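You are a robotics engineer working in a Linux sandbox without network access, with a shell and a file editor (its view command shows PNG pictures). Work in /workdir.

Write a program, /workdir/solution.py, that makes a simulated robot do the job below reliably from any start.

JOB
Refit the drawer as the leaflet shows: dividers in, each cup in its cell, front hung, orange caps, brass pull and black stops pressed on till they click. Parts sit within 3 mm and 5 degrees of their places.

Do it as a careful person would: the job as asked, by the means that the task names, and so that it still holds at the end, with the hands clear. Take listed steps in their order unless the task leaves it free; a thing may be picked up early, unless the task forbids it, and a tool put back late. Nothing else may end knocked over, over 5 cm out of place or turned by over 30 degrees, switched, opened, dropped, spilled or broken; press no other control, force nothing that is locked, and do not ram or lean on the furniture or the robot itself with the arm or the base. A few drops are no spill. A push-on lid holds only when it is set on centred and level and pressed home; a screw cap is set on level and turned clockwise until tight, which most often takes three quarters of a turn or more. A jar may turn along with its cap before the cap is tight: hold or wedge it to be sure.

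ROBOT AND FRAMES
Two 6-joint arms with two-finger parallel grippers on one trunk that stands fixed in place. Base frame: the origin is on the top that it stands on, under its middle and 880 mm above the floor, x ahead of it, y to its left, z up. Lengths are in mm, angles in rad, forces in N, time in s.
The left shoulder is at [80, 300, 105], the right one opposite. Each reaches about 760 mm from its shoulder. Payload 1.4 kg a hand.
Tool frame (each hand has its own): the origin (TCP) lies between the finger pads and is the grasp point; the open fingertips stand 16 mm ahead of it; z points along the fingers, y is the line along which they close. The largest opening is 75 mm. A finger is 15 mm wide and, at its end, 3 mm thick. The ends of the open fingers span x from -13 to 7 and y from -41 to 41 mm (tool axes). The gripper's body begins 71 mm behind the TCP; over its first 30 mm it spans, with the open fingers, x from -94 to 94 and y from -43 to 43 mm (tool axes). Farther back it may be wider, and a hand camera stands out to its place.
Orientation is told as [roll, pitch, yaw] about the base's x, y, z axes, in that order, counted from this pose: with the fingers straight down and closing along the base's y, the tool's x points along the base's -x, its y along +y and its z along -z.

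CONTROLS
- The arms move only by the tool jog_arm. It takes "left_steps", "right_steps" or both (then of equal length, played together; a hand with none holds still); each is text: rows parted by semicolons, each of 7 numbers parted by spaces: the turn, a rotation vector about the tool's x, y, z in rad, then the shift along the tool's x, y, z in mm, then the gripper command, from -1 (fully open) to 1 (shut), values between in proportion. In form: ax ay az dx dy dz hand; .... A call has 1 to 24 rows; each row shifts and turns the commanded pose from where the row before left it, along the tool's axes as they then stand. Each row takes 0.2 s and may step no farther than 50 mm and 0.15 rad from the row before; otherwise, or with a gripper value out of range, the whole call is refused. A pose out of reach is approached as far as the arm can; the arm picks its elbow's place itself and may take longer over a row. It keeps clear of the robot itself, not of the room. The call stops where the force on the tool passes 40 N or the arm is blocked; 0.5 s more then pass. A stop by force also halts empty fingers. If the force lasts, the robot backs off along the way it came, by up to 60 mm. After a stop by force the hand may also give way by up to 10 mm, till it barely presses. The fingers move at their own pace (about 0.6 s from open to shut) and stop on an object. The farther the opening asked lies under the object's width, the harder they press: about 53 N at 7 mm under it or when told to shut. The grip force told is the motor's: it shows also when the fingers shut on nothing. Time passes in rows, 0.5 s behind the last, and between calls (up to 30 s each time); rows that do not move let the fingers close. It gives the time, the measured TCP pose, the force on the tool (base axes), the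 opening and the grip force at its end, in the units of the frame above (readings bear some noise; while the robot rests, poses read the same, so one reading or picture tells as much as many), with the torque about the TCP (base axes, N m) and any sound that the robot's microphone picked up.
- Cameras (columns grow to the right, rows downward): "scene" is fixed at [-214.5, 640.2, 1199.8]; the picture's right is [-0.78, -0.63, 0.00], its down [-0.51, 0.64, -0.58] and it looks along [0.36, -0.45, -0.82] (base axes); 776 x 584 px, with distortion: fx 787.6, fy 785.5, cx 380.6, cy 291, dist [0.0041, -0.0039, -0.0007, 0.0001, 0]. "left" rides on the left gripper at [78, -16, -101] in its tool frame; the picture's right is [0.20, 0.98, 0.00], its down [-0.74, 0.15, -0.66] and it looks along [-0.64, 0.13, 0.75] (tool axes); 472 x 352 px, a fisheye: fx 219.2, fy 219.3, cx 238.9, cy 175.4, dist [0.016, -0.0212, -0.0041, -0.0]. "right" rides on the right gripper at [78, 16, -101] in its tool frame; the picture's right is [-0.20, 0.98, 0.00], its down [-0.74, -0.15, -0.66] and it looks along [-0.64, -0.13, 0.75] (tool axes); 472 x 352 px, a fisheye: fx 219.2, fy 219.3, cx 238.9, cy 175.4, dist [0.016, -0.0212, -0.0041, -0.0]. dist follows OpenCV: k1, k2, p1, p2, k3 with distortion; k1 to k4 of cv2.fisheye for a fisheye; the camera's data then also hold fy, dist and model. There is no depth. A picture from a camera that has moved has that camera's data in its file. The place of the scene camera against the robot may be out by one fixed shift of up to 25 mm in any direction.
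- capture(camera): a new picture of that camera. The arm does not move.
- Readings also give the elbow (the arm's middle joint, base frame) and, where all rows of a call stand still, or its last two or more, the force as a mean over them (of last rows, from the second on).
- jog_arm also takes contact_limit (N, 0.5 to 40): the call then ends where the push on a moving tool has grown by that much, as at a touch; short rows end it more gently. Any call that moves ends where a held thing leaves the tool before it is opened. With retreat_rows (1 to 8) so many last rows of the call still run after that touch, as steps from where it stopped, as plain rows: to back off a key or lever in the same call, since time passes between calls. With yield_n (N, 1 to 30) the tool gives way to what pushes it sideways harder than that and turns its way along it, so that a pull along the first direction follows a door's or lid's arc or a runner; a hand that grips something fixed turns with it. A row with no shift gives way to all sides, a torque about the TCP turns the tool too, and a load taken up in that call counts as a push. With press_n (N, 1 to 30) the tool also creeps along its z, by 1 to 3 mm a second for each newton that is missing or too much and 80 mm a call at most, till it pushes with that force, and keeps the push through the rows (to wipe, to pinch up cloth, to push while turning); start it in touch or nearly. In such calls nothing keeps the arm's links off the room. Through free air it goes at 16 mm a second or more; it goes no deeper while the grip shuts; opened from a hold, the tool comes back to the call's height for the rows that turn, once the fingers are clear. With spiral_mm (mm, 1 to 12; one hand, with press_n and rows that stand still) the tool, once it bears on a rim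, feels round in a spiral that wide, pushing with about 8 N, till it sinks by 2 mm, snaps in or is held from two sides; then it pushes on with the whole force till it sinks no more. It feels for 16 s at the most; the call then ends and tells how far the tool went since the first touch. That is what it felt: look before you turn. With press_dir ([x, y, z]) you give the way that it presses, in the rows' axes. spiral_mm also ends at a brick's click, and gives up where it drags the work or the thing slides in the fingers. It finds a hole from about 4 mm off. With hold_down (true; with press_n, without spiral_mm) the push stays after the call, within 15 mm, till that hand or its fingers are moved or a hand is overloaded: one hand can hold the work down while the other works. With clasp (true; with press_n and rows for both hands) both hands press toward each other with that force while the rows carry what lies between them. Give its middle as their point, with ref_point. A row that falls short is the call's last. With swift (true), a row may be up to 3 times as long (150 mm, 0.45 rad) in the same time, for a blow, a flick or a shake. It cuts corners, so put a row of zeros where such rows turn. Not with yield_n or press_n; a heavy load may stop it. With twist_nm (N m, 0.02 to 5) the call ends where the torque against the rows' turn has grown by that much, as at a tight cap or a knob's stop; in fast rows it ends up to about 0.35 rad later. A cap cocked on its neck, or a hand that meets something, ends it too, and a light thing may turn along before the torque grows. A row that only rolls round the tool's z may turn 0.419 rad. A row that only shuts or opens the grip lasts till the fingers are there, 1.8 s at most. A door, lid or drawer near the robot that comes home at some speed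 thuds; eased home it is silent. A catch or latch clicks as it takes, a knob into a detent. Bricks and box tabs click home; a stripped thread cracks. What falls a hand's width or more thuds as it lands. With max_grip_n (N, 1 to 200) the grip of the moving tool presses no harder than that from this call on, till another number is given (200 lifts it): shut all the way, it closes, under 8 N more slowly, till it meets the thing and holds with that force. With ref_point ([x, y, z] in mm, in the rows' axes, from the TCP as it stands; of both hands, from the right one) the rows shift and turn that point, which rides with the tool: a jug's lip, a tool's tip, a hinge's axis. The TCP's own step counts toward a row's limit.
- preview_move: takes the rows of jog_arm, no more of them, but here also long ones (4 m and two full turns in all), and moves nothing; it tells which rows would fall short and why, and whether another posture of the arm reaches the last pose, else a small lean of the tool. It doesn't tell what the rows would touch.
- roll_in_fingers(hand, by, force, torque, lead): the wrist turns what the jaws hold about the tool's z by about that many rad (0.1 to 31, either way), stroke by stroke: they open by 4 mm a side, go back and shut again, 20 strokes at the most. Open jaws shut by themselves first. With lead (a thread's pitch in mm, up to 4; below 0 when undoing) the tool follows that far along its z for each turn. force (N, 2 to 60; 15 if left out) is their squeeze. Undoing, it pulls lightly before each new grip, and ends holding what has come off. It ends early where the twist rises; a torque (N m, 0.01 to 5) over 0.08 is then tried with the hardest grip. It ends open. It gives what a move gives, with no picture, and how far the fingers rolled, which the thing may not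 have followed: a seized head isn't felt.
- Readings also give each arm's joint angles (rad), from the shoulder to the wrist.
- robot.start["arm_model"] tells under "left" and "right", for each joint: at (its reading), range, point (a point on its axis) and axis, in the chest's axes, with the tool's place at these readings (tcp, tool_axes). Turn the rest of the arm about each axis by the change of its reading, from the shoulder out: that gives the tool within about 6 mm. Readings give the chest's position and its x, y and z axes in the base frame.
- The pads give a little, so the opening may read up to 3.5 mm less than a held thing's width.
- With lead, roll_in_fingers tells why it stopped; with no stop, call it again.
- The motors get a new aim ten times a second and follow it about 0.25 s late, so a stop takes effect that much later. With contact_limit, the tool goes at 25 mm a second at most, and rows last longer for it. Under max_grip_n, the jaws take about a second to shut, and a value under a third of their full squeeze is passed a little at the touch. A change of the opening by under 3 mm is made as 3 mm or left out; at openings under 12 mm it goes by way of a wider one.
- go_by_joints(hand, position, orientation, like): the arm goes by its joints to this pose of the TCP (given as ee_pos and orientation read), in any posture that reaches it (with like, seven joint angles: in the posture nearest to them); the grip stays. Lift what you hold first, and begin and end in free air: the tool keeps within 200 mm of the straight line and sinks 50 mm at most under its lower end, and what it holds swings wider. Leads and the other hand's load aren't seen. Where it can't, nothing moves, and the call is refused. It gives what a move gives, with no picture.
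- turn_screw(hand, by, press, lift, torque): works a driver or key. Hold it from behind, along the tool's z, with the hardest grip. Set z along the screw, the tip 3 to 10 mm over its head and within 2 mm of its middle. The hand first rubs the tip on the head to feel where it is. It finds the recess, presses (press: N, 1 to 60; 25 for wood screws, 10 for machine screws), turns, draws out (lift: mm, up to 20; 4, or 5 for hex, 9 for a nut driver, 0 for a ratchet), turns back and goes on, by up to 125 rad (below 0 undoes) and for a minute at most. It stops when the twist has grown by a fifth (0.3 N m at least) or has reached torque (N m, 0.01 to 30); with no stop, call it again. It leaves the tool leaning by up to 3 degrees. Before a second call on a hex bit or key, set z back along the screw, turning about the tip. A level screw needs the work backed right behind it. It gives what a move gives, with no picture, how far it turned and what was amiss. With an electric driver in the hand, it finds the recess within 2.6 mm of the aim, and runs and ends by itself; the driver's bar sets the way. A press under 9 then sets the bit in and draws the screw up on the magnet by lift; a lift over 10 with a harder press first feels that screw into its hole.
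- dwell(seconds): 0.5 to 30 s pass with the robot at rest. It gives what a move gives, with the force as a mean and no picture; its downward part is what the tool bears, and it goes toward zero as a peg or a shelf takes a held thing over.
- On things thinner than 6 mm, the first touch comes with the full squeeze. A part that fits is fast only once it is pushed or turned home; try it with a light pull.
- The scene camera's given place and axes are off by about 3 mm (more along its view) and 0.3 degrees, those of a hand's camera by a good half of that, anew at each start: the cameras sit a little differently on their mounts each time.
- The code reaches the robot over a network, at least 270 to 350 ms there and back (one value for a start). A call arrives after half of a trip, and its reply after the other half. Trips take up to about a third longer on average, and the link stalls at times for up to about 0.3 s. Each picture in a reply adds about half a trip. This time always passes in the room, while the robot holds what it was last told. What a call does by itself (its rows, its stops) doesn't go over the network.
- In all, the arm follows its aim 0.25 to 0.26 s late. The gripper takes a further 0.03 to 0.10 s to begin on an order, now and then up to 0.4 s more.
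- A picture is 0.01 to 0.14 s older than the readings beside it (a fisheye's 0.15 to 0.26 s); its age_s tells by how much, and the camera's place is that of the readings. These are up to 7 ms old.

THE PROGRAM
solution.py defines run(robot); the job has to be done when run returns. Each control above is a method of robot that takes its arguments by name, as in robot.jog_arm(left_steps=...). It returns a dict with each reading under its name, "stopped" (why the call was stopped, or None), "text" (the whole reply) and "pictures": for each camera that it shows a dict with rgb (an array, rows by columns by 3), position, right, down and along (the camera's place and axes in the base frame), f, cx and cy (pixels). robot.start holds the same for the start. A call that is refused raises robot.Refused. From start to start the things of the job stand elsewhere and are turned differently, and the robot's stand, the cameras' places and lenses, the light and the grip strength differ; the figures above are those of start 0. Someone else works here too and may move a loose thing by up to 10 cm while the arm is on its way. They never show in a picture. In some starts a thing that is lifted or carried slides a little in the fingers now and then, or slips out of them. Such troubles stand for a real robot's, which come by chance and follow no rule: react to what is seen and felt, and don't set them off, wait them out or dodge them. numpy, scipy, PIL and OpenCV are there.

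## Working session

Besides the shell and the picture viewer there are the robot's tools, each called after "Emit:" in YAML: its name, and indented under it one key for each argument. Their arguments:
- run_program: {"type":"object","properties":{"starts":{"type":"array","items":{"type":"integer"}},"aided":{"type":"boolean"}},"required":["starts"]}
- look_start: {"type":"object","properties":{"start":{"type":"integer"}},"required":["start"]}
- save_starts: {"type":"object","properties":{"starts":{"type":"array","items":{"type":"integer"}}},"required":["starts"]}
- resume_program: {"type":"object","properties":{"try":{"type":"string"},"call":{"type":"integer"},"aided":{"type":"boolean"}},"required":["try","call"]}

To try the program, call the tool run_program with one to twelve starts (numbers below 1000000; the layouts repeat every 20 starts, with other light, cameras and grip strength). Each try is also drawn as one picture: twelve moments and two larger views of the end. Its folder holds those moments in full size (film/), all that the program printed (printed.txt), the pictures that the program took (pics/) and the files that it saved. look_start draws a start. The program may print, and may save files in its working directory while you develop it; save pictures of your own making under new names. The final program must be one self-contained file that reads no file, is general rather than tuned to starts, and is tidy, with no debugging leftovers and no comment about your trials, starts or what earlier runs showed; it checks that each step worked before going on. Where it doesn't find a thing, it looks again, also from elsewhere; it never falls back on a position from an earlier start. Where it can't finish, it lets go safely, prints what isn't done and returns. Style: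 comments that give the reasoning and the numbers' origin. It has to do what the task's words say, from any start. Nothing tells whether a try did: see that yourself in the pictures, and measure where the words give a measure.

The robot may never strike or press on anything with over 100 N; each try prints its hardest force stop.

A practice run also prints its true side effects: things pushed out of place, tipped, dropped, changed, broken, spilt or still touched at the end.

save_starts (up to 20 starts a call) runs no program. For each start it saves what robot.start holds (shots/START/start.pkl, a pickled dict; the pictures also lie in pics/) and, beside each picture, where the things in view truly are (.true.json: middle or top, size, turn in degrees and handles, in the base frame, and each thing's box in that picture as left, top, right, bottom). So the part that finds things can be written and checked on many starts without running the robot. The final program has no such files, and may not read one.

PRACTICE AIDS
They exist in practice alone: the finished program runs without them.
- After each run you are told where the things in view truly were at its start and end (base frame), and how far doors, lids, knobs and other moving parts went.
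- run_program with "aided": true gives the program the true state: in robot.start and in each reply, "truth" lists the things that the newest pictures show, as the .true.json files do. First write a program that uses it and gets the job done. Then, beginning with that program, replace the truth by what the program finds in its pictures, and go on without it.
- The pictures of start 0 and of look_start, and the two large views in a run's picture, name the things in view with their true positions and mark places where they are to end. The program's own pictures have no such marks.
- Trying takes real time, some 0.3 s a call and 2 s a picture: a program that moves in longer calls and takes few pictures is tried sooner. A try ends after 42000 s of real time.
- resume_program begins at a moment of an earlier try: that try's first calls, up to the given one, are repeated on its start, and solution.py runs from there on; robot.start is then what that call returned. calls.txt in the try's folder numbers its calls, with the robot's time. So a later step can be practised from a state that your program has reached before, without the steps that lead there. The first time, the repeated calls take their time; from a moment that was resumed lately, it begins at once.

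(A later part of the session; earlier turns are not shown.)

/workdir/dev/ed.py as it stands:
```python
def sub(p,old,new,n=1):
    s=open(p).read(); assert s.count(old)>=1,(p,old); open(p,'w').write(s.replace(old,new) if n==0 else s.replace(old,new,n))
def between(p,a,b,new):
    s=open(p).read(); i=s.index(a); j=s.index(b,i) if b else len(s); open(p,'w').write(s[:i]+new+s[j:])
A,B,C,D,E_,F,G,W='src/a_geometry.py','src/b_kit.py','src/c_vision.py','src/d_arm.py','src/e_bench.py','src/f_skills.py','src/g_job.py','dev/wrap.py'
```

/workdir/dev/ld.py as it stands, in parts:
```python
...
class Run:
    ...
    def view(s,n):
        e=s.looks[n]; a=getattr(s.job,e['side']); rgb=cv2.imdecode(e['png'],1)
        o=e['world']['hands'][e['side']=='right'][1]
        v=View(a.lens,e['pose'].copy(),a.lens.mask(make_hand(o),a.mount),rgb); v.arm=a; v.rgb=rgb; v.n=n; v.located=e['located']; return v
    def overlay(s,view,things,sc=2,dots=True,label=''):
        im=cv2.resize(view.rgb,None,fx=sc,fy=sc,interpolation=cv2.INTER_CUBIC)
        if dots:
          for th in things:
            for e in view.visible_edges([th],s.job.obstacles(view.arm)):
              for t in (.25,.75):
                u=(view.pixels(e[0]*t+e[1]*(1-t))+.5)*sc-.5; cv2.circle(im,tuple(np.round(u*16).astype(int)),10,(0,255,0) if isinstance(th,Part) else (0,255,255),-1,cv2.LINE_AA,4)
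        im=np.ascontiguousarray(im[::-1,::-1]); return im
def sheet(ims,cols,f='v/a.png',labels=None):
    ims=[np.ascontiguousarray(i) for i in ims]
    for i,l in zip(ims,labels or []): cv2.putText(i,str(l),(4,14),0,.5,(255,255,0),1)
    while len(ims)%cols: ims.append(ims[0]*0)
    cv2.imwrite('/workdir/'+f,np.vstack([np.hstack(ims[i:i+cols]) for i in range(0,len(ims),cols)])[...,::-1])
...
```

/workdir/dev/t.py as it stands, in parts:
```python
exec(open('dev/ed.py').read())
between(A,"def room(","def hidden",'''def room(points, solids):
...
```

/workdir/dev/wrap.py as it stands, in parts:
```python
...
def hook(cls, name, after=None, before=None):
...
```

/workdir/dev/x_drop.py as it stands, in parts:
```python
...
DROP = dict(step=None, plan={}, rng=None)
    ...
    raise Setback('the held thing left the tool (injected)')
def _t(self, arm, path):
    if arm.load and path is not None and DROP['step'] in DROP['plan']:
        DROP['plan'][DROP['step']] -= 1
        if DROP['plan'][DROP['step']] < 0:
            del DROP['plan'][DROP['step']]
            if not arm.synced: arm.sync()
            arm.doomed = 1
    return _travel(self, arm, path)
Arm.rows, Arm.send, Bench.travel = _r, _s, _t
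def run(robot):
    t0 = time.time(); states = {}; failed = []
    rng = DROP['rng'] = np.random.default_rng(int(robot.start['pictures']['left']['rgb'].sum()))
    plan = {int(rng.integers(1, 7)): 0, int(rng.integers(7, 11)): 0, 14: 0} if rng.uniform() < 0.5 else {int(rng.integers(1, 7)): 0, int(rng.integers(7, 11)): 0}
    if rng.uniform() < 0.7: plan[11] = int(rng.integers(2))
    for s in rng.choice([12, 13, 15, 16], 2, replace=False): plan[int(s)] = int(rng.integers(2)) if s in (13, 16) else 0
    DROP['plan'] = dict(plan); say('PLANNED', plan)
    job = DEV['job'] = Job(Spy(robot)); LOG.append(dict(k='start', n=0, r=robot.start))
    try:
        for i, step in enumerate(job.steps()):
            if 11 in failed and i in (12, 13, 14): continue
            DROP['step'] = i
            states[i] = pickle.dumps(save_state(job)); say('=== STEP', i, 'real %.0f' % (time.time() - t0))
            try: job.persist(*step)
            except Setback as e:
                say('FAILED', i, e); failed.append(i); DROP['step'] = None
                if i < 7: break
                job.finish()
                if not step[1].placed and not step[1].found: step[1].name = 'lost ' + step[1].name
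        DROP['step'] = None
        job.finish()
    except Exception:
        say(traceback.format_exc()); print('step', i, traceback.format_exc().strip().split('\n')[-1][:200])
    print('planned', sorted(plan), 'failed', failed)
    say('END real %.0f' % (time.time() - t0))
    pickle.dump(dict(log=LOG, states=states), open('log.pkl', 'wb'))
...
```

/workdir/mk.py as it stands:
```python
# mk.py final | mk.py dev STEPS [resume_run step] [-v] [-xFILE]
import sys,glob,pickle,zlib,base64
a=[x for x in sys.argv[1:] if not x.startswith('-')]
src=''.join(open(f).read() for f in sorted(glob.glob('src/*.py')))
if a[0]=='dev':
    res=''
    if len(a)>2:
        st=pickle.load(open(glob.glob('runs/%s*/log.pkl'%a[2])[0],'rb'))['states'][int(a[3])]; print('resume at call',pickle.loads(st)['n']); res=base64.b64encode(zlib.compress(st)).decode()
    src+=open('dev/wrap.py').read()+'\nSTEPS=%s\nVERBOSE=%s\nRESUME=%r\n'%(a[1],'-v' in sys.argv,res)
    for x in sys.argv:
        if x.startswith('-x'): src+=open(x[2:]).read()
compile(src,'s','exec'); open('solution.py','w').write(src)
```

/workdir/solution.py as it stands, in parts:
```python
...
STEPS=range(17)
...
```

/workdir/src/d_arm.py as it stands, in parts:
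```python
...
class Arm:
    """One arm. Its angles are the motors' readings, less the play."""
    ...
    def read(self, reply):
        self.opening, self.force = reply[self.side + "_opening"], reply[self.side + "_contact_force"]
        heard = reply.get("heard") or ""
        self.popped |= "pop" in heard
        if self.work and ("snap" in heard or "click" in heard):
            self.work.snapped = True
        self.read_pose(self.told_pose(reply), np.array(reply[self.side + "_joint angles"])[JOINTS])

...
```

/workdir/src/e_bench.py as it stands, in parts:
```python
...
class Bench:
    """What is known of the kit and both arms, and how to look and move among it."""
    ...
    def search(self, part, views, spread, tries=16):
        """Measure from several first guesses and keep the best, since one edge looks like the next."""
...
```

Emit:
run_program:
  starts: [158,159,160,161,162,163,164,165]
  aided: true

```text
start 158: the program ran to its end; ended at 677 s after 286 calls; force stops 0; side effects: none; picture: runs/050_start158/film.png
truly, at the start (base frame, mm): long divider middle [330.0, 408.0, 34.0], turned 0.0 degrees; long divider middle [330.0, 371.0, 34.0], turned 0.0 degrees; short divider middle [285.0, 334.0, 34.0], turned 0.0 degrees; short divider middle [285.0, 297.0, 34.0], turned 0.0 degrees; short divider middle [285.0, 260.0, 34.0], turned 0.0 degrees; short divider middle [285.0, 223.0, 34.0], turned 0.0 degrees; sage drawer front panel middle [340.0, -393.0, 62.0], turned 0.0 degrees; red insert cup middle [315.0, -309.0, 42.0], turned -90.0 degrees; blue insert cup middle [315.0, -227.0, 42.0], turned -90.0 degrees; yellow insert cup middle [407.0, -244.0, 42.0], turned -90.0 degrees; white insert cup middle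 [407.0, -326.0, 42.0], turned -90.0 degrees; brass edge pull middle [183.0, -292.0, 30.0], turned -90.0 degrees; locking cap middle [250.0, -213.0, 24.0], turned -90.0 degrees; rubber stop middle [255.0, -324.0, 23.0], turned 93.0 degrees; locking cap middle [250.0, -259.0, 24.0], turned -90.0 degrees; rubber stop middle [193.0, -213.0, 23.0], turned -90.0 degrees
truly, at the end (base frame, mm): long divider middle [263.0, 1.0, 48.0], turned -90.0 degrees; long divider middle [331.0, 0.0, 48.0], turned -90.0 degrees; short divider middle [285.0, 334.0, 34.0], turned 0.0 degrees; short divider middle [285.0, 297.0, 34.0], turned 0.0 degrees; short divider middle [300.0, 66.0, 75.0], turned 1.0 degrees; short divider middle [285.0, 223.0, 34.0], turned 0.0 degrees; sage drawer front panel middle [340.0, -393.0, 62.0], turned 0.0 degrees; red insert cup middle [315.0, -309.0, 42.0], turned -90.0 degrees; blue insert cup middle [315.0, -227.0, 42.0], turned -90.0 degrees; yellow insert cup middle [407.0, -244.0, 42.0], turned -90.0 degrees; white insert cup middle [407.0, -326.0, 42.0], turned -90.0 degrees; brass edge pull middle [183.0, -292.0, 30.0], turned -90.0 degrees; locking cap middle [250.0, -213.0, 24.0], turned -90.0 degrees; rubber stop middle [255.0, -324.0, 23.0], turned 93.0 degrees; locking cap middle [250.0, -259.0, 24.0], turned -90.0 degrees; rubber stop middle [193.0, -213.0, 23.0], turned -90.0 degrees
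Not fitted: front, short divider, short divider, short divider, short divider, red cup, blue cup, yellow cup, white cup, brass pull, orange cap, orange cap, black stop, black stop.
planned [3, 9, 12, 14, 16] failed [3]

start 159: the program ran to its end; ended at 761 s after 326 calls; force stops 0; side effects: none; picture: runs/050_start159/film.png
truly, at the start (base frame, mm): long divider middle [330.0, 408.0, 34.0], turned 0.0 degrees; long divider middle [330.0, 371.0, 34.0], turned 0.0 degrees; short divider middle [285.0, 334.0, 34.0], turned 0.0 degrees; short divider middle [285.0, 297.0, 34.0], turned 0.0 degrees; short divider middle [285.0, 260.0, 34.0], turned 0.0 degrees; short divider middle [285.0, 223.0, 34.0], turned 0.0 degrees; sage drawer front panel middle [340.0, -393.0, 62.0], turned 0.0 degrees; red insert cup middle [315.0, -309.0, 42.0], turned -90.0 degrees; blue insert cup middle [316.0, -213.0, 42.0], turned -128.0 degrees; yellow insert cup middle [407.0, -244.0, 42.0], turned -90.0 degrees; white insert cup middle [407.0, -326.0, 42.0], turned -90.0 degrees; brass edge pull middle [183.0, -292.0, 30.0], turned -90.0 degrees; locking cap middle [250.0, -213.0, 24.0], turned -90.0 degrees; rubber stop middle [233.0, -321.0, 23.0], turned -107.0 degrees; locking cap middle [250.0, -259.0, 24.0], turned -90.0 degrees; rubber stop middle [193.0, -213.0, 23.0], turned -90.0 degrees
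truly, at the end (base frame, mm): long divider middle [263.0, 0.0, 48.0], turned -90.0 degrees; long divider middle [331.0, 0.0, 48.0], turned -90.0 degrees; short divider middle [285.0, 334.0, 34.0], turned 0.0 degrees; short divider middle [365.0, 202.0, 31.0], turned 12.0 degrees; short divider middle [296.0, -90.0, 48.0], turned 0.0 degrees; short divider middle [285.0, 224.0, 34.0], turned 0.0 degrees; sage drawer front panel middle [340.0, -393.0, 62.0], turned 0.0 degrees; red insert cup middle [315.0, -309.0, 42.0], turned -90.0 degrees; blue insert cup middle [316.0, -213.0, 42.0], turned -128.0 degrees; yellow insert cup middle [407.0, -244.0, 42.0], turned -90.0 degrees; white insert cup middle [407.0, -326.0, 42.0], turned -90.0 degrees; brass edge pull middle [183.0, -292.0, 30.0], turned -90.0 degrees; locking cap middle [250.0, -213.0, 24.0], turned -90.0 degrees; rubber stop middle [233.0, -321.0, 23.0], turned -107.0 degrees; locking cap middle [250.0, -259.0, 24.0], turned -90.0 degrees; rubber stop middle [193.0, -213.0, 23.0], turned -90.0 degrees
Not fitted: front, short divider, short divider, short divider, red cup, blue cup, yellow cup, white cup, brass pull, orange cap, orange cap, black stop, black stop.
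planned [4, 9, 12, 13] failed [4]

start 160: the program ran to its end; ended at 1087 s after 474 calls; force stops 0; side effects: none; picture: runs/050_start160/film.png
truly, at the start (base frame, mm): long divider middle [330.0, 408.0, 34.0], turned 0.0 degrees; long divider middle [330.0, 371.0, 34.0], turned 0.0 degrees; short divider middle [285.0, 334.0, 34.0], turned 0.0 degrees; short divider middle [285.0, 297.0, 34.0], turned 0.0 degrees; short divider middle [285.0, 260.0, 34.0], turned 0.0 degrees; short divider middle [285.0, 223.0, 34.0], turned 0.0 degrees; sage drawer front panel middle [340.0, -393.0, 62.0], turned 0.0 degrees; red insert cup middle [315.0, -309.0, 42.0], turned -90.0 degrees; blue insert cup middle [315.0, -227.0, 42.0], turned -90.0 degrees; yellow insert cup middle [407.0, -244.0, 42.0], turned -90.0 degrees; white insert cup middle [407.0, -326.0, 42.0], turned -90.0 degrees; brass edge pull middle [183.0, -292.0, 30.0], turned -90.0 degrees; locking cap middle [250.0, -213.0, 24.0], turned -90.0 degrees; rubber stop middle [250.0, -306.0, 23.0], turned -90.0 degrees; locking cap middle [250.0, -259.0, 24.0], turned -90.0 degrees; rubber stop middle [193.0, -213.0, 23.0], turned -90.0 degrees
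truly, at the end (base frame, mm): long divider middle [263.0, 0.0, 48.0], turned -90.0 degrees; long divider middle [331.0, 0.0, 48.0], turned -90.0 degrees; short divider middle [285.0, 334.0, 34.0], turned 0.0 degrees; short divider middle [298.0, -30.0, 48.0], turned 0.0 degrees; short divider middle [297.0, -90.0, 48.0], turned 0.0 degrees; short divider middle [303.0, 132.0, 97.0], turned -4.0 degrees; sage drawer front panel middle [340.0, -393.0, 62.0], turned 0.0 degrees; red insert cup middle [315.0, -309.0, 42.0], turned -90.0 degrees; blue insert cup middle [315.0, -227.0, 42.0], turned -90.0 degrees; yellow insert cup middle [407.0, -244.0, 42.0], turned -90.0 degrees; white insert cup middle [407.0, -326.0, 42.0], turned -90.0 degrees; brass edge pull middle [183.0, -292.0, 30.0], turned -90.0 degrees; locking cap middle [250.0, -213.0, 24.0], turned -90.0 degrees; rubber stop middle [250.0, -306.0, 23.0], turned -90.0 degrees; locking cap middle [250.0, -259.0, 24.0], turned -90.0 degrees; rubber stop middle [193.0, -213.0, 23.0], turned -90.0 degrees
Not fitted: front, short divider, short divider, red cup, blue cup, yellow cup, white cup, brass pull, orange cap, orange cap, black stop, black stop.
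planned [5, 8, 11, 12, 16] failed [5]

start 161: the program ran to its end; ended at 743 s after 327 calls; force stops 0; side effects: none; picture: runs/050_start161/film.png
truly, at the start (base frame, mm): long divider middle [330.0, 408.0, 34.0], turned 0.0 degrees; long divider middle [330.0, 371.0, 34.0], turned 0.0 degrees; short divider middle [285.0, 334.0, 34.0], turned 0.0 degrees; short divider middle [285.0, 297.0, 34.0], turned 0.0 degrees; short divider middle [285.0, 260.0, 34.0], turned 0.0 degrees; short divider middle [285.0, 223.0, 34.0], turned 0.0 degrees; sage drawer front panel middle [340.0, -393.0, 62.0], turned 0.0 degrees; red insert cup middle [315.0, -309.0, 42.0], turned -90.0 degrees; blue insert cup middle [315.0, -227.0, 42.0], turned -90.0 degrees; yellow insert cup middle [407.0, -244.0, 42.0], turned -90.0 degrees; white insert cup middle [407.0, -326.0, 42.0], turned -90.0 degrees; brass edge pull middle [183.0, -292.0, 30.0], turned -90.0 degrees; locking cap middle [250.0, -213.0, 24.0], turned -90.0 degrees; rubber stop middle [250.0, -306.0, 23.0], turned -90.0 degrees; locking cap middle [234.0, -272.0, 24.0], turned -141.0 degrees; rubber stop middle [193.0, -213.0, 23.0], turned -90.0 degrees
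truly, at the end (base frame, mm): long divider middle [263.0, 0.0, 48.0], turned -90.0 degrees; long divider middle [331.0, 0.0, 48.0], turned -90.0 degrees; short divider middle [296.0, 30.0, 48.0], turned 0.0 degrees; short divider middle [296.0, -30.0, 48.0], turned 0.0 degrees; short divider middle [297.0, -90.0, 48.0], turned 0.0 degrees; short divider middle [282.0, 183.0, 34.0], turned 1.0 degrees; sage drawer front panel middle [340.0, -393.0, 62.0], turned 0.0 degrees; red insert cup middle [315.0, -309.0, 42.0], turned -90.0 degrees; blue insert cup middle [315.0, -227.0, 42.0], turned -90.0 degrees; yellow insert cup middle [407.0, -244.0, 42.0], turned -90.0 degrees; white insert cup middle [407.0, -326.0, 42.0], turned -90.0 degrees; brass edge pull middle [183.0, -292.0, 30.0], turned -90.0 degrees; locking cap middle [250.0, -213.0, 24.0], turned -90.0 degrees; rubber stop middle [250.0, -306.0, 23.0], turned -90.0 degrees; locking cap middle [234.0, -272.0, 24.0], turned -141.0 degrees; rubber stop middle [193.0, -213.0, 23.0], turned -90.0 degrees
Not fitted: front, short divider, red cup, blue cup, yellow cup, white cup, brass pull, orange cap, orange cap, black stop, black stop.
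planned [6, 10, 13, 15] failed [6]

start 162: the program ran to its end; ended at 657 s after 318 calls; force stops 0; side effects: none; picture: runs/050_start162/film.png
truly, at the start (base frame, mm): long divider middle [330.0, 408.0, 34.0], turned 0.0 degrees; long divider middle [330.0, 371.0, 34.0], turned 0.0 degrees; short divider middle [285.0, 334.0, 34.0], turned 0.0 degrees; short divider middle [285.0, 297.0, 34.0], turned 0.0 degrees; short divider middle [285.0, 260.0, 34.0], turned 0.0 degrees; short divider middle [285.0, 223.0, 34.0], turned 0.0 degrees; sage drawer front panel middle [340.0, -393.0, 62.0], turned 0.0 degrees; red insert cup middle [315.0, -309.0, 42.0], turned -90.0 degrees; blue insert cup middle [315.0, -227.0, 42.0], turned -90.0 degrees; yellow insert cup middle [407.0, -244.0, 42.0], turned -90.0 degrees; white insert cup middle [407.0, -326.0, 42.0], turned -90.0 degrees; brass edge pull middle [183.0, -292.0, 30.0], turned -90.0 degrees; locking cap middle [250.0, -213.0, 24.0], turned -90.0 degrees; rubber stop middle [250.0, -306.0, 23.0], turned -90.0 degrees; locking cap middle [250.0, -259.0, 24.0], turned -90.0 degrees; rubber stop middle [212.0, -209.0, 23.0], turned 176.0 degrees
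truly, at the end (base frame, mm): long divider middle [251.0, 241.0, 70.0], turned -37.0 degrees; long divider middle [331.0, 0.0, 48.0], turned -90.0 degrees; short divider middle [285.0, 334.0, 34.0], turned 0.0 degrees; short divider middle [285.0, 297.0, 34.0], turned 0.0 degrees; short divider middle [285.0, 260.0, 34.0], turned 0.0 degrees; short divider middle [285.0, 223.0, 34.0], turned 0.0 degrees; sage drawer front panel middle [340.0, -393.0, 62.0], turned 0.0 degrees; red insert cup middle [315.0, -309.0, 42.0], turned -90.0 degrees; blue insert cup middle [315.0, -227.0, 42.0], turned -90.0 degrees; yellow insert cup middle [407.0, -244.0, 42.0], turned -90.0 degrees; white insert cup middle [407.0, -326.0, 42.0], turned -90.0 degrees; brass edge pull middle [183.0, -292.0, 30.0], turned -90.0 degrees; locking cap middle [250.0, -213.0, 24.0], turned -90.0 degrees; rubber stop middle [250.0, -306.0, 23.0], turned -90.0 degrees; locking cap middle [250.0, -259.0, 24.0], turned -90.0 degrees; rubber stop middle [212.0, -209.0, 23.0], turned 176.0 degrees
Not fitted: front, short divider, short divider, short divider, short divider, long divider, red cup, blue cup, yellow cup, white cup, brass pull, orange cap, orange cap, black stop, black stop.
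planned [2, 10, 11, 15, 16] failed [2]

start 163: the program ran to its end; ended at 2437 s after 1083 calls; force stops 0; side effects: none; picture: runs/050_start163/film.png
truly, at the start (base frame, mm): long divider middle [330.0, 408.0, 34.0], turned 0.0 degrees; long divider middle [330.0, 371.0, 34.0], turned 0.0 degrees; short divider middle [285.0, 334.0, 34.0], turned 0.0 degrees; short divider middle [285.0, 297.0, 34.0], turned 0.0 degrees; short divider middle [285.0, 260.0, 34.0], turned 0.0 degrees; short divider middle [285.0, 223.0, 34.0], turned 0.0 degrees; sage drawer front panel middle [340.0, -393.0, 62.0], turned 0.0 degrees; red insert cup middle [315.0, -309.0, 42.0], turned -90.0 degrees; blue insert cup middle [315.0, -227.0, 42.0], turned -90.0 degrees; yellow insert cup middle [407.0, -244.0, 42.0], turned -90.0 degrees; white insert cup middle [407.0, -326.0, 42.0], turned -90.0 degrees; brass edge pull middle [183.0, -292.0, 30.0], turned -90.0 degrees; locking cap middle [250.0, -213.0, 24.0], turned -90.0 degrees; rubber stop middle [257.0, -299.0, 23.0], turned -136.0 degrees; locking cap middle [250.0, -259.0, 24.0], turned -90.0 degrees; rubber stop middle [193.0, -213.0, 23.0], turned -90.0 degrees
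truly, at the end (base frame, mm): long divider middle [264.0, 0.0, 48.0], turned -90.0 degrees; long divider middle [330.0, 369.0, 31.0], turned -6.0 degrees; short divider middle [285.0, 334.0, 34.0], turned 0.0 degrees; short divider middle [285.0, 297.0, 34.0], turned 0.0 degrees; short divider middle [111.0, 98.0, 18.0], turned -91.0 degrees; short divider middle [332.0, -47.0, 48.0], turned -90.0 degrees; sage drawer front panel middle [340.0, -393.0, 62.0], turned 0.0 degrees; red insert cup middle [315.0, -309.0, 42.0], turned -90.0 degrees; blue insert cup middle [315.0, -227.0, 42.0], turned -90.0 degrees; yellow insert cup middle [407.0, -244.0, 42.0], turned -90.0 degrees; white insert cup middle [407.0, -326.0, 42.0], turned -90.0 degrees; brass edge pull middle [183.0, -292.0, 30.0], turned -90.0 degrees; locking cap middle [250.0, -213.0, 24.0], turned -90.0 degrees; rubber stop middle [257.0, -299.0, 23.0], turned -136.0 degrees; locking cap middle [250.0, -259.0, 24.0], turned -90.0 degrees; rubber stop middle [193.0, -213.0, 23.0], turned -90.0 degrees
Not fitted: front, short divider, short divider, short divider, short divider, red cup, blue cup, yellow cup, white cup, brass pull, orange cap, orange cap, black stop, black stop.
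planned [1, 10, 11, 12, 16] failed [3]

start 164: the program ran to its end; ended at 909 s after 435 calls; force stops 0; side effects: none; picture: runs/050_start164/film.png
truly, at the start (base frame, mm): long divider middle [330.0, 408.0, 34.0], turned 0.0 degrees; long divider middle [330.0, 371.0, 34.0], turned 0.0 degrees; short divider middle [285.0, 334.0, 34.0], turned 0.0 degrees; short divider middle [285.0, 297.0, 34.0], turned 0.0 degrees; short divider middle [285.0, 260.0, 34.0], turned 0.0 degrees; short divider middle [285.0, 223.0, 34.0], turned 0.0 degrees; sage drawer front panel middle [340.0, -393.0, 62.0], turned 0.0 degrees; red insert cup middle [315.0, -309.0, 42.0], turned -90.0 degrees; blue insert cup middle [315.0, -227.0, 42.0], turned -90.0 degrees; yellow insert cup middle [407.0, -244.0, 42.0], turned -90.0 degrees; white insert cup middle [395.0, -315.0, 42.0], turned -99.0 degrees; brass edge pull middle [183.0, -292.0, 30.0], turned -90.0 degrees; locking cap middle [250.0, -213.0, 24.0], turned -90.0 degrees; rubber stop middle [250.0, -306.0, 23.0], turned -90.0 degrees; locking cap middle [250.0, -259.0, 24.0], turned -90.0 degrees; rubber stop middle [193.0, -213.0, 23.0], turned -90.0 degrees
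truly, at the end (base frame, mm): long divider middle [263.0, 0.0, 48.0], turned -90.0 degrees; long divider middle [331.0, 0.0, 48.0], turned -90.0 degrees; short divider middle [285.0, 334.0, 34.0], turned 0.0 degrees; short divider middle [302.0, 84.0, 90.0], turned 2.0 degrees; short divider middle [296.0, -90.0, 48.0], turned 0.0 degrees; short divider middle [296.0, -30.0, 48.0], turned 0.0 degrees; sage drawer front panel middle [340.0, -393.0, 62.0], turned 0.0 degrees; red insert cup middle [315.0, -309.0, 42.0], turned -90.0 degrees; blue insert cup middle [315.0, -227.0, 42.0], turned -90.0 degrees; yellow insert cup middle [407.0, -244.0, 42.0], turned -90.0 degrees; white insert cup middle [395.0, -315.0, 42.0], turned -99.0 degrees; brass edge pull middle [183.0, -292.0, 30.0], turned -90.0 degrees; locking cap middle [250.0, -213.0, 24.0], turned -90.0 degrees; rubber stop middle [250.0, -306.0, 23.0], turned -90.0 degrees; locking cap middle [250.0, -259.0, 24.0], turned -90.0 degrees; rubber stop middle [193.0, -213.0, 23.0], turned -90.0 degrees
Not fitted: front, short divider, short divider, red cup, blue cup, yellow cup, white cup, brass pull, orange cap, orange cap, black stop, black stop.
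planned [5, 10, 11, 12, 14, 16] failed [5]

start 165: the program ran to its end; ended at 656 s after 284 calls; force stops 0; side effects: none; picture: runs/050_start165/film.png
truly, at the start (base frame, mm): long divider middle [330.0, 408.0, 34.0], turned 0.0 degrees; long divider middle [330.0, 371.0, 34.0], turned 0.0 degrees; short divider middle [285.0, 334.0, 34.0], turned 0.0 degrees; short divider middle [285.0, 297.0, 34.0], turned 0.0 degrees; short divider middle [285.0, 260.0, 34.0], turned 0.0 degrees; short divider middle [285.0, 223.0, 34.0], turned 0.0 degrees; sage drawer front panel middle [340.0, -393.0, 62.0], turned 0.0 degrees; red insert cup middle [315.0, -309.0, 42.0], turned -90.0 degrees; blue insert cup middle [315.0, -227.0, 42.0], turned -90.0 degrees; yellow insert cup middle [407.0, -244.0, 42.0], turned -90.0 degrees; white insert cup middle [407.0, -326.0, 42.0], turned -90.0 degrees; brass edge pull middle [183.0, -292.0, 30.0], turned -90.0 degrees; locking cap middle [248.0, -222.0, 24.0], turned 28.0 degrees; rubber stop middle [250.0, -306.0, 23.0], turned -90.0 degrees; locking cap middle [250.0, -259.0, 24.0], turned -90.0 degrees; rubber stop middle [193.0, -213.0, 23.0], turned -90.0 degrees
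truly, at the end (base frame, mm): long divider middle [263.0, 1.0, 48.0], turned -90.0 degrees; long divider middle [331.0, 0.0, 48.0], turned -90.0 degrees; short divider middle [285.0, 334.0, 34.0], turned 0.0 degrees; short divider middle [285.0, 297.0, 34.0], turned 0.0 degrees; short divider middle [315.0, 194.0, 19.0], turned -1.0 degrees; short divider middle [285.0, 223.0, 34.0], turned 0.0 degrees; sage drawer front panel middle [340.0, -393.0, 62.0], turned 0.0 degrees; red insert cup middle [315.0, -309.0, 42.0], turned -90.0 degrees; blue insert cup middle [315.0, -227.0, 42.0], turned -90.0 degrees; yellow insert cup middle [407.0, -244.0, 42.0], turned -90.0 degrees; white insert cup middle [407.0, -326.0, 42.0], turned -90.0 degrees; brass edge pull middle [183.0, -292.0, 30.0], turned -90.0 degrees; locking cap middle [248.0, -222.0, 24.0], turned 28.0 degrees; rubber stop middle [250.0, -306.0, 23.0], turned -90.0 degrees; locking cap middle [250.0, -259.0, 24.0], turned -90.0 degrees; rubber stop middle [193.0, -213.0, 23.0], turned -90.0 degrees
Not fitted: front, short divider, short divider, short divider, short divider, red cup, blue cup, yellow cup, white cup, brass pull, orange cap, orange cap, black stop, black stop.
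planned [3, 7, 11, 12, 14, 15] failed [3]
```

```bash
cd /workdir; for s in 158 159 160 161 162 163 164 165; do echo == $s; grep "INJECT\|SETBACK\|DETECT.*divider\|FAILED" runs/050_start$s/out.txt | sed -n '3,9p' | cut -c1-150; done
```

```text
== 158
[148 344s]   INJECT short divider row 8 of 16 at [300.  -27.8 117. ] [4.  5.9 0.4]
[149 345s] SETBACK the held thing left the tool (injected)
[165 374s]   DETECT short divider [311.4 -12.1  29.4] [-0.1 -0.1 90.1]
[171 414s] SETBACK the short divider is not where it was
[186 442s]   DETECT short divider None
[216 497s]   DETECT short divider None
[216 497s] SETBACK the short divider cannot be found
== 159
[189 424s]   INJECT short divider row 5 of 16 at [324.8 120.  113.2] [3.3 2.2 3.7]
[190 425s] SETBACK the held thing left the tool (injected)
[206 450s]   DETECT short divider None
[236 510s]   DETECT short divider [374.2 212.5  15.9] [-0.  -0.   9.6]
[236 510s] SETBACK no grip on the short divider can be reached
[248 558s]   DETECT short divider [305.9 223.7  29.9] [ 0.   0.  -0.1]
[258 584s] SETBACK the fingers do not come down over the short divider
== 160
[354 769s]   INJECT short divider row 6 of 12 at [298.2  44.2 118.6] [-0.7  3.2  1. ]
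[355 771s] SETBACK the held thing left the tool (injected)
[371 796s]   DETECT short divider None
[403 858s]   DETECT short divider [ 288.2 -194.3   15.8] [-0.   0.  -0.6]
[410 898s] SETBACK the short divider is not where it was
[425 922s]   DETECT short divider [ 360.6 -365.3   16. ] [-0.   0.   1.9]
[431 960s] SETBACK the short divider is not where it was
== 161
[256 542s]   INJECT short divider row 3 of 9 at [294.  104.1 120.6] [-1.   2.5  0.3]
[257 543s] SETBACK the held thing left the tool (injected)
[273 566s]   DETECT short divider [281.7 182.9  16. ] [-0.  -0.   0.6]
[273 566s] SETBACK no grip on the short divider can be reached
[287 609s]   DETECT short divider [282.1 182.9  16. ] [-0.  -0.   0.6]
[287 609s] SETBACK no grip on the short divider can be reached
[299 643s]   DETECT short divider [281.9 183.   16. ] [ 0.  -0.   0.6]
== 162
[99 232s]   INJECT long divider row 11 of 17 at [269.7  17.1 114.1] [ -1.7   2.  -86.4]
[100 233s] SETBACK the held thing left the tool (injected)
[116 261s]   DETECT long divider None
[146 311s]   DETECT long divider None
[146 311s] SETBACK the long divider cannot be found
[158 333s]   DETECT long divider None
[188 385s]   DETECT long divider None
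== 163
[62 151s]   INJECT long divider row 4 of 17 at [306.4 210.7 114.2] [ -9.5  -5.2 -61.9]
[63 153s] SETBACK the held thing left the tool (injected)
[79 179s]   DETECT long divider None
[109 232s]   DETECT long divider None
[109 232s] SETBACK the long divider cannot be found
[121 254s]   DETECT long divider None
[151 307s]   DETECT long divider None
== 164
[243 519s]   INJECT short divider row 9 of 13 at [296.4  29.4 118.7] [-0.5  3.2  0.6]
[244 521s] SETBACK the held thing left the tool (injected)
[260 546s]   DETECT short divider None
[290 594s]   DETECT short divider None
[290 594s] SETBACK the short divider cannot be found
[302 618s]   DETECT short divider None
[332 667s]   DETECT short divider None
== 165
[144 332s]   INJECT short divider row 4 of 17 at [323.3 112.7 126.6] [-0.2  9.5  9.2]
[145 334s] SETBACK the held thing left the tool (injected)
[161 359s]   DETECT short divider [329.8 395.7  15.7] [  0.4   0.2 179.6]
[167 373s] SETBACK the short divider is not where it was
[182 400s]   DETECT short divider [288.5 188.8  15.6] [ 0.1 -0.1 -0.2]
[182 400s] SETBACK no grip on the short divider can be reached
[194 440s]   DETECT short divider [279.7 179.4  16. ] [ 0.  -0.  -0.7]
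```

```bash
cd /workdir; cat dev/tr.py; cat > dev/t55.py <<'E'
exec(open('/workdir/dev/ld.py').read())
import re
ims=[];labs=[]
for s in range(158,166):
    R=Run('050_start%d'%s); txt=open(R.dir+'/out.txt').read()
    n0=int(re.search(r'\[(\d+) \d+s\] *INJECT',txt)[1])
    ns=[n for n in R.looks if n>n0][:3]
    T=[e['r']['truth'] for e in R.log if e['k']=='capture' and e['n'] in ns]
    seen={}
    for t in T:
        for x in (t if isinstance(t,list) else []):
            if 'divider' in x['name']: seen[tuple(x['centre'])]=x
    for c,x in seen.items():
        if x['tilt'] or abs(x['yaw'])%90>0 or x['foot_top_z'][0] not in (16,30): print(s,n0,ns,x['name'],c,'yaw',x['yaw'],'tilt',x['tilt'],x['foot_top_z'])
    for n in ns[:2]: ims.append(R.overlay(R.view(n),[],1)); labs.append('%d:%d'%(s,n))
sheet(ims,4,labels=labs)
E
python3 dev/t55.py
```

```text
# tr.py RUN word from to: truth of a thing over time
import sys,pickle,glob
d=pickle.load(open(glob.glob('runs/%s*'%sys.argv[1])[0]+'/log.pkl','rb')); last=None
for e in d['log']:
    if 'r' in e and e['r'].get('truth') and int(sys.argv[3])<=e['n']<=int(sys.argv[4]):
        for t in e['r']['truth']:
            if sys.argv[2] in t['name']:
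                s={k:v for k,v in t.items() if k not in('box','name')}
                if s!=last: print(e['n'],s)
                last=s
158 148 [157, 160, 163] short divider (300.0, 66.0, 75.0) yaw 1.0 tilt 90 [57.0, 93.0]
159 189 [198, 201, 204] short divider (365.0, 202.0, 31.0) yaw 12.0 tilt 138 [16.0, 47.0]
159 189 [198, 201, 204] short divider (285.0, 224.0, 34.0) yaw 0.0 tilt 5 [16.0, 52.0]
160 354 [363, 366, 369] short divider (303.0, 132.0, 97.0) yaw -4.0 tilt 63 [86.0, 108.0]
161 256 [265, 268, 271] short divider (282.0, 183.0, 34.0) yaw 1.0 tilt 0 [16.0, 52.0]
162 99 [108, 111, 114] long divider (251.0, 241.0, 70.0) yaw -37.0 tilt 79 [41.0, 99.0]
163 62 [71, 74, 77] long divider (329.0, 369.0, 31.0) yaw -6.0 tilt 90 [28.0, 34.0]
164 243 [252, 255, 258] short divider (302.0, 84.0, 90.0) yaw 2.0 tilt 8 [58.0, 123.0]
165 144 [153, 156, 159] short divider (315.0, 194.0, 19.0) yaw -1.0 tilt 90 [16.0, 22.0]
```

View /workdir/v/a.png

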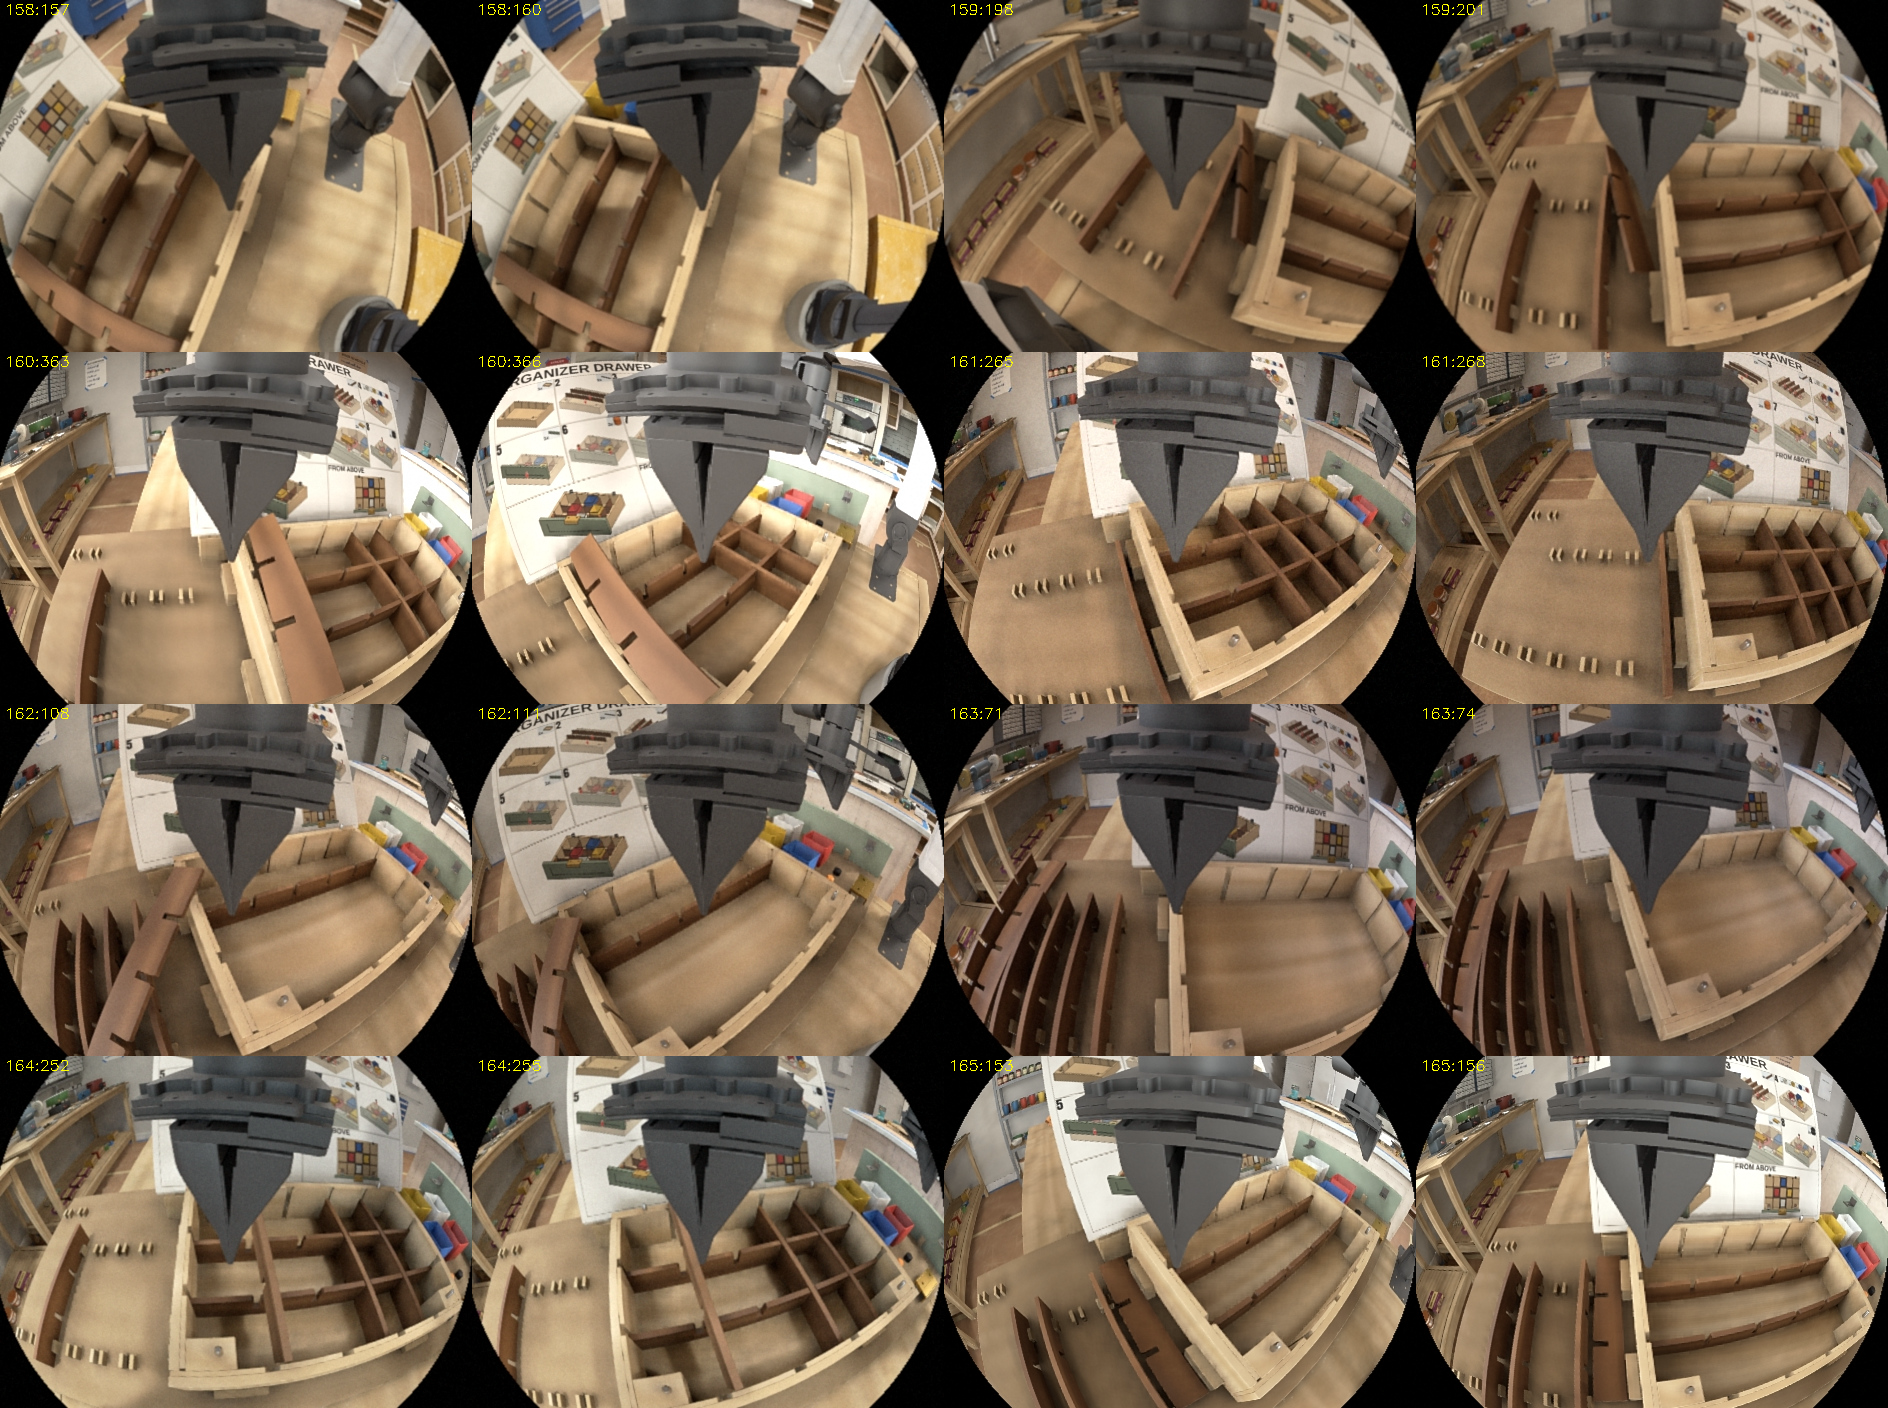

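```bash
cd /workdir; cat > /tmp/e.py <<'E'
exec(open('dev/ed.py').read())
X='dev/x_drop.py'
between(X,"    plan = {int(rng","    DROP['plan'] = dict","""    plan = {11: int(rng.integers(2)), 14: 0}; DROP['again'] = {11}
    for s in rng.choice([12, 13, 15, 16], 2, replace=False): plan[int(s)] = int(rng.integers(2)) if s in (13, 16) else 0
""")
sub(X,"""            del DROP['plan'][DROP['step']]
""","""            del DROP['plan'][DROP['step']]
            if DROP['step'] in DROP['again']: DROP['again'].clear(); DROP['second'] = True
""")
sub(X,"""def _t(self, arm, path):
""","""def _t(self, arm, path):
    if DROP.get('second') and DROP['step'] == 11 and arm.load and arm.grip.width == 18 and path is not None and self.going_home: DROP['second'] = False; DROP['plan'][11] = 0
""")
sub(X,"Arm.rows, Arm.send, Bench.travel = _r, _s, _t\n","""Arm.rows, Arm.send, Bench.travel = _r, _s, _t
Bench.going_home = False
hook(Fitter, 'choose_move', lambda s, o, *a: setattr(s, 'going_home', o[3]))
""")
sub(X,"            if 11 in failed and i in (12, 13, 14): continue\n","            if 11 in failed and i in (12, 13, 14) or i not in STEPS: continue\n            globals()['ATTEMPTS'] = 8 if i == 11 else 4\n")
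E
python3 /tmp/e.py; python3 mk.py dev '(0,7,8,9,10,11,12,13,14,15,16)' -xdev/x_drop.py
```

```text
(no output)
```

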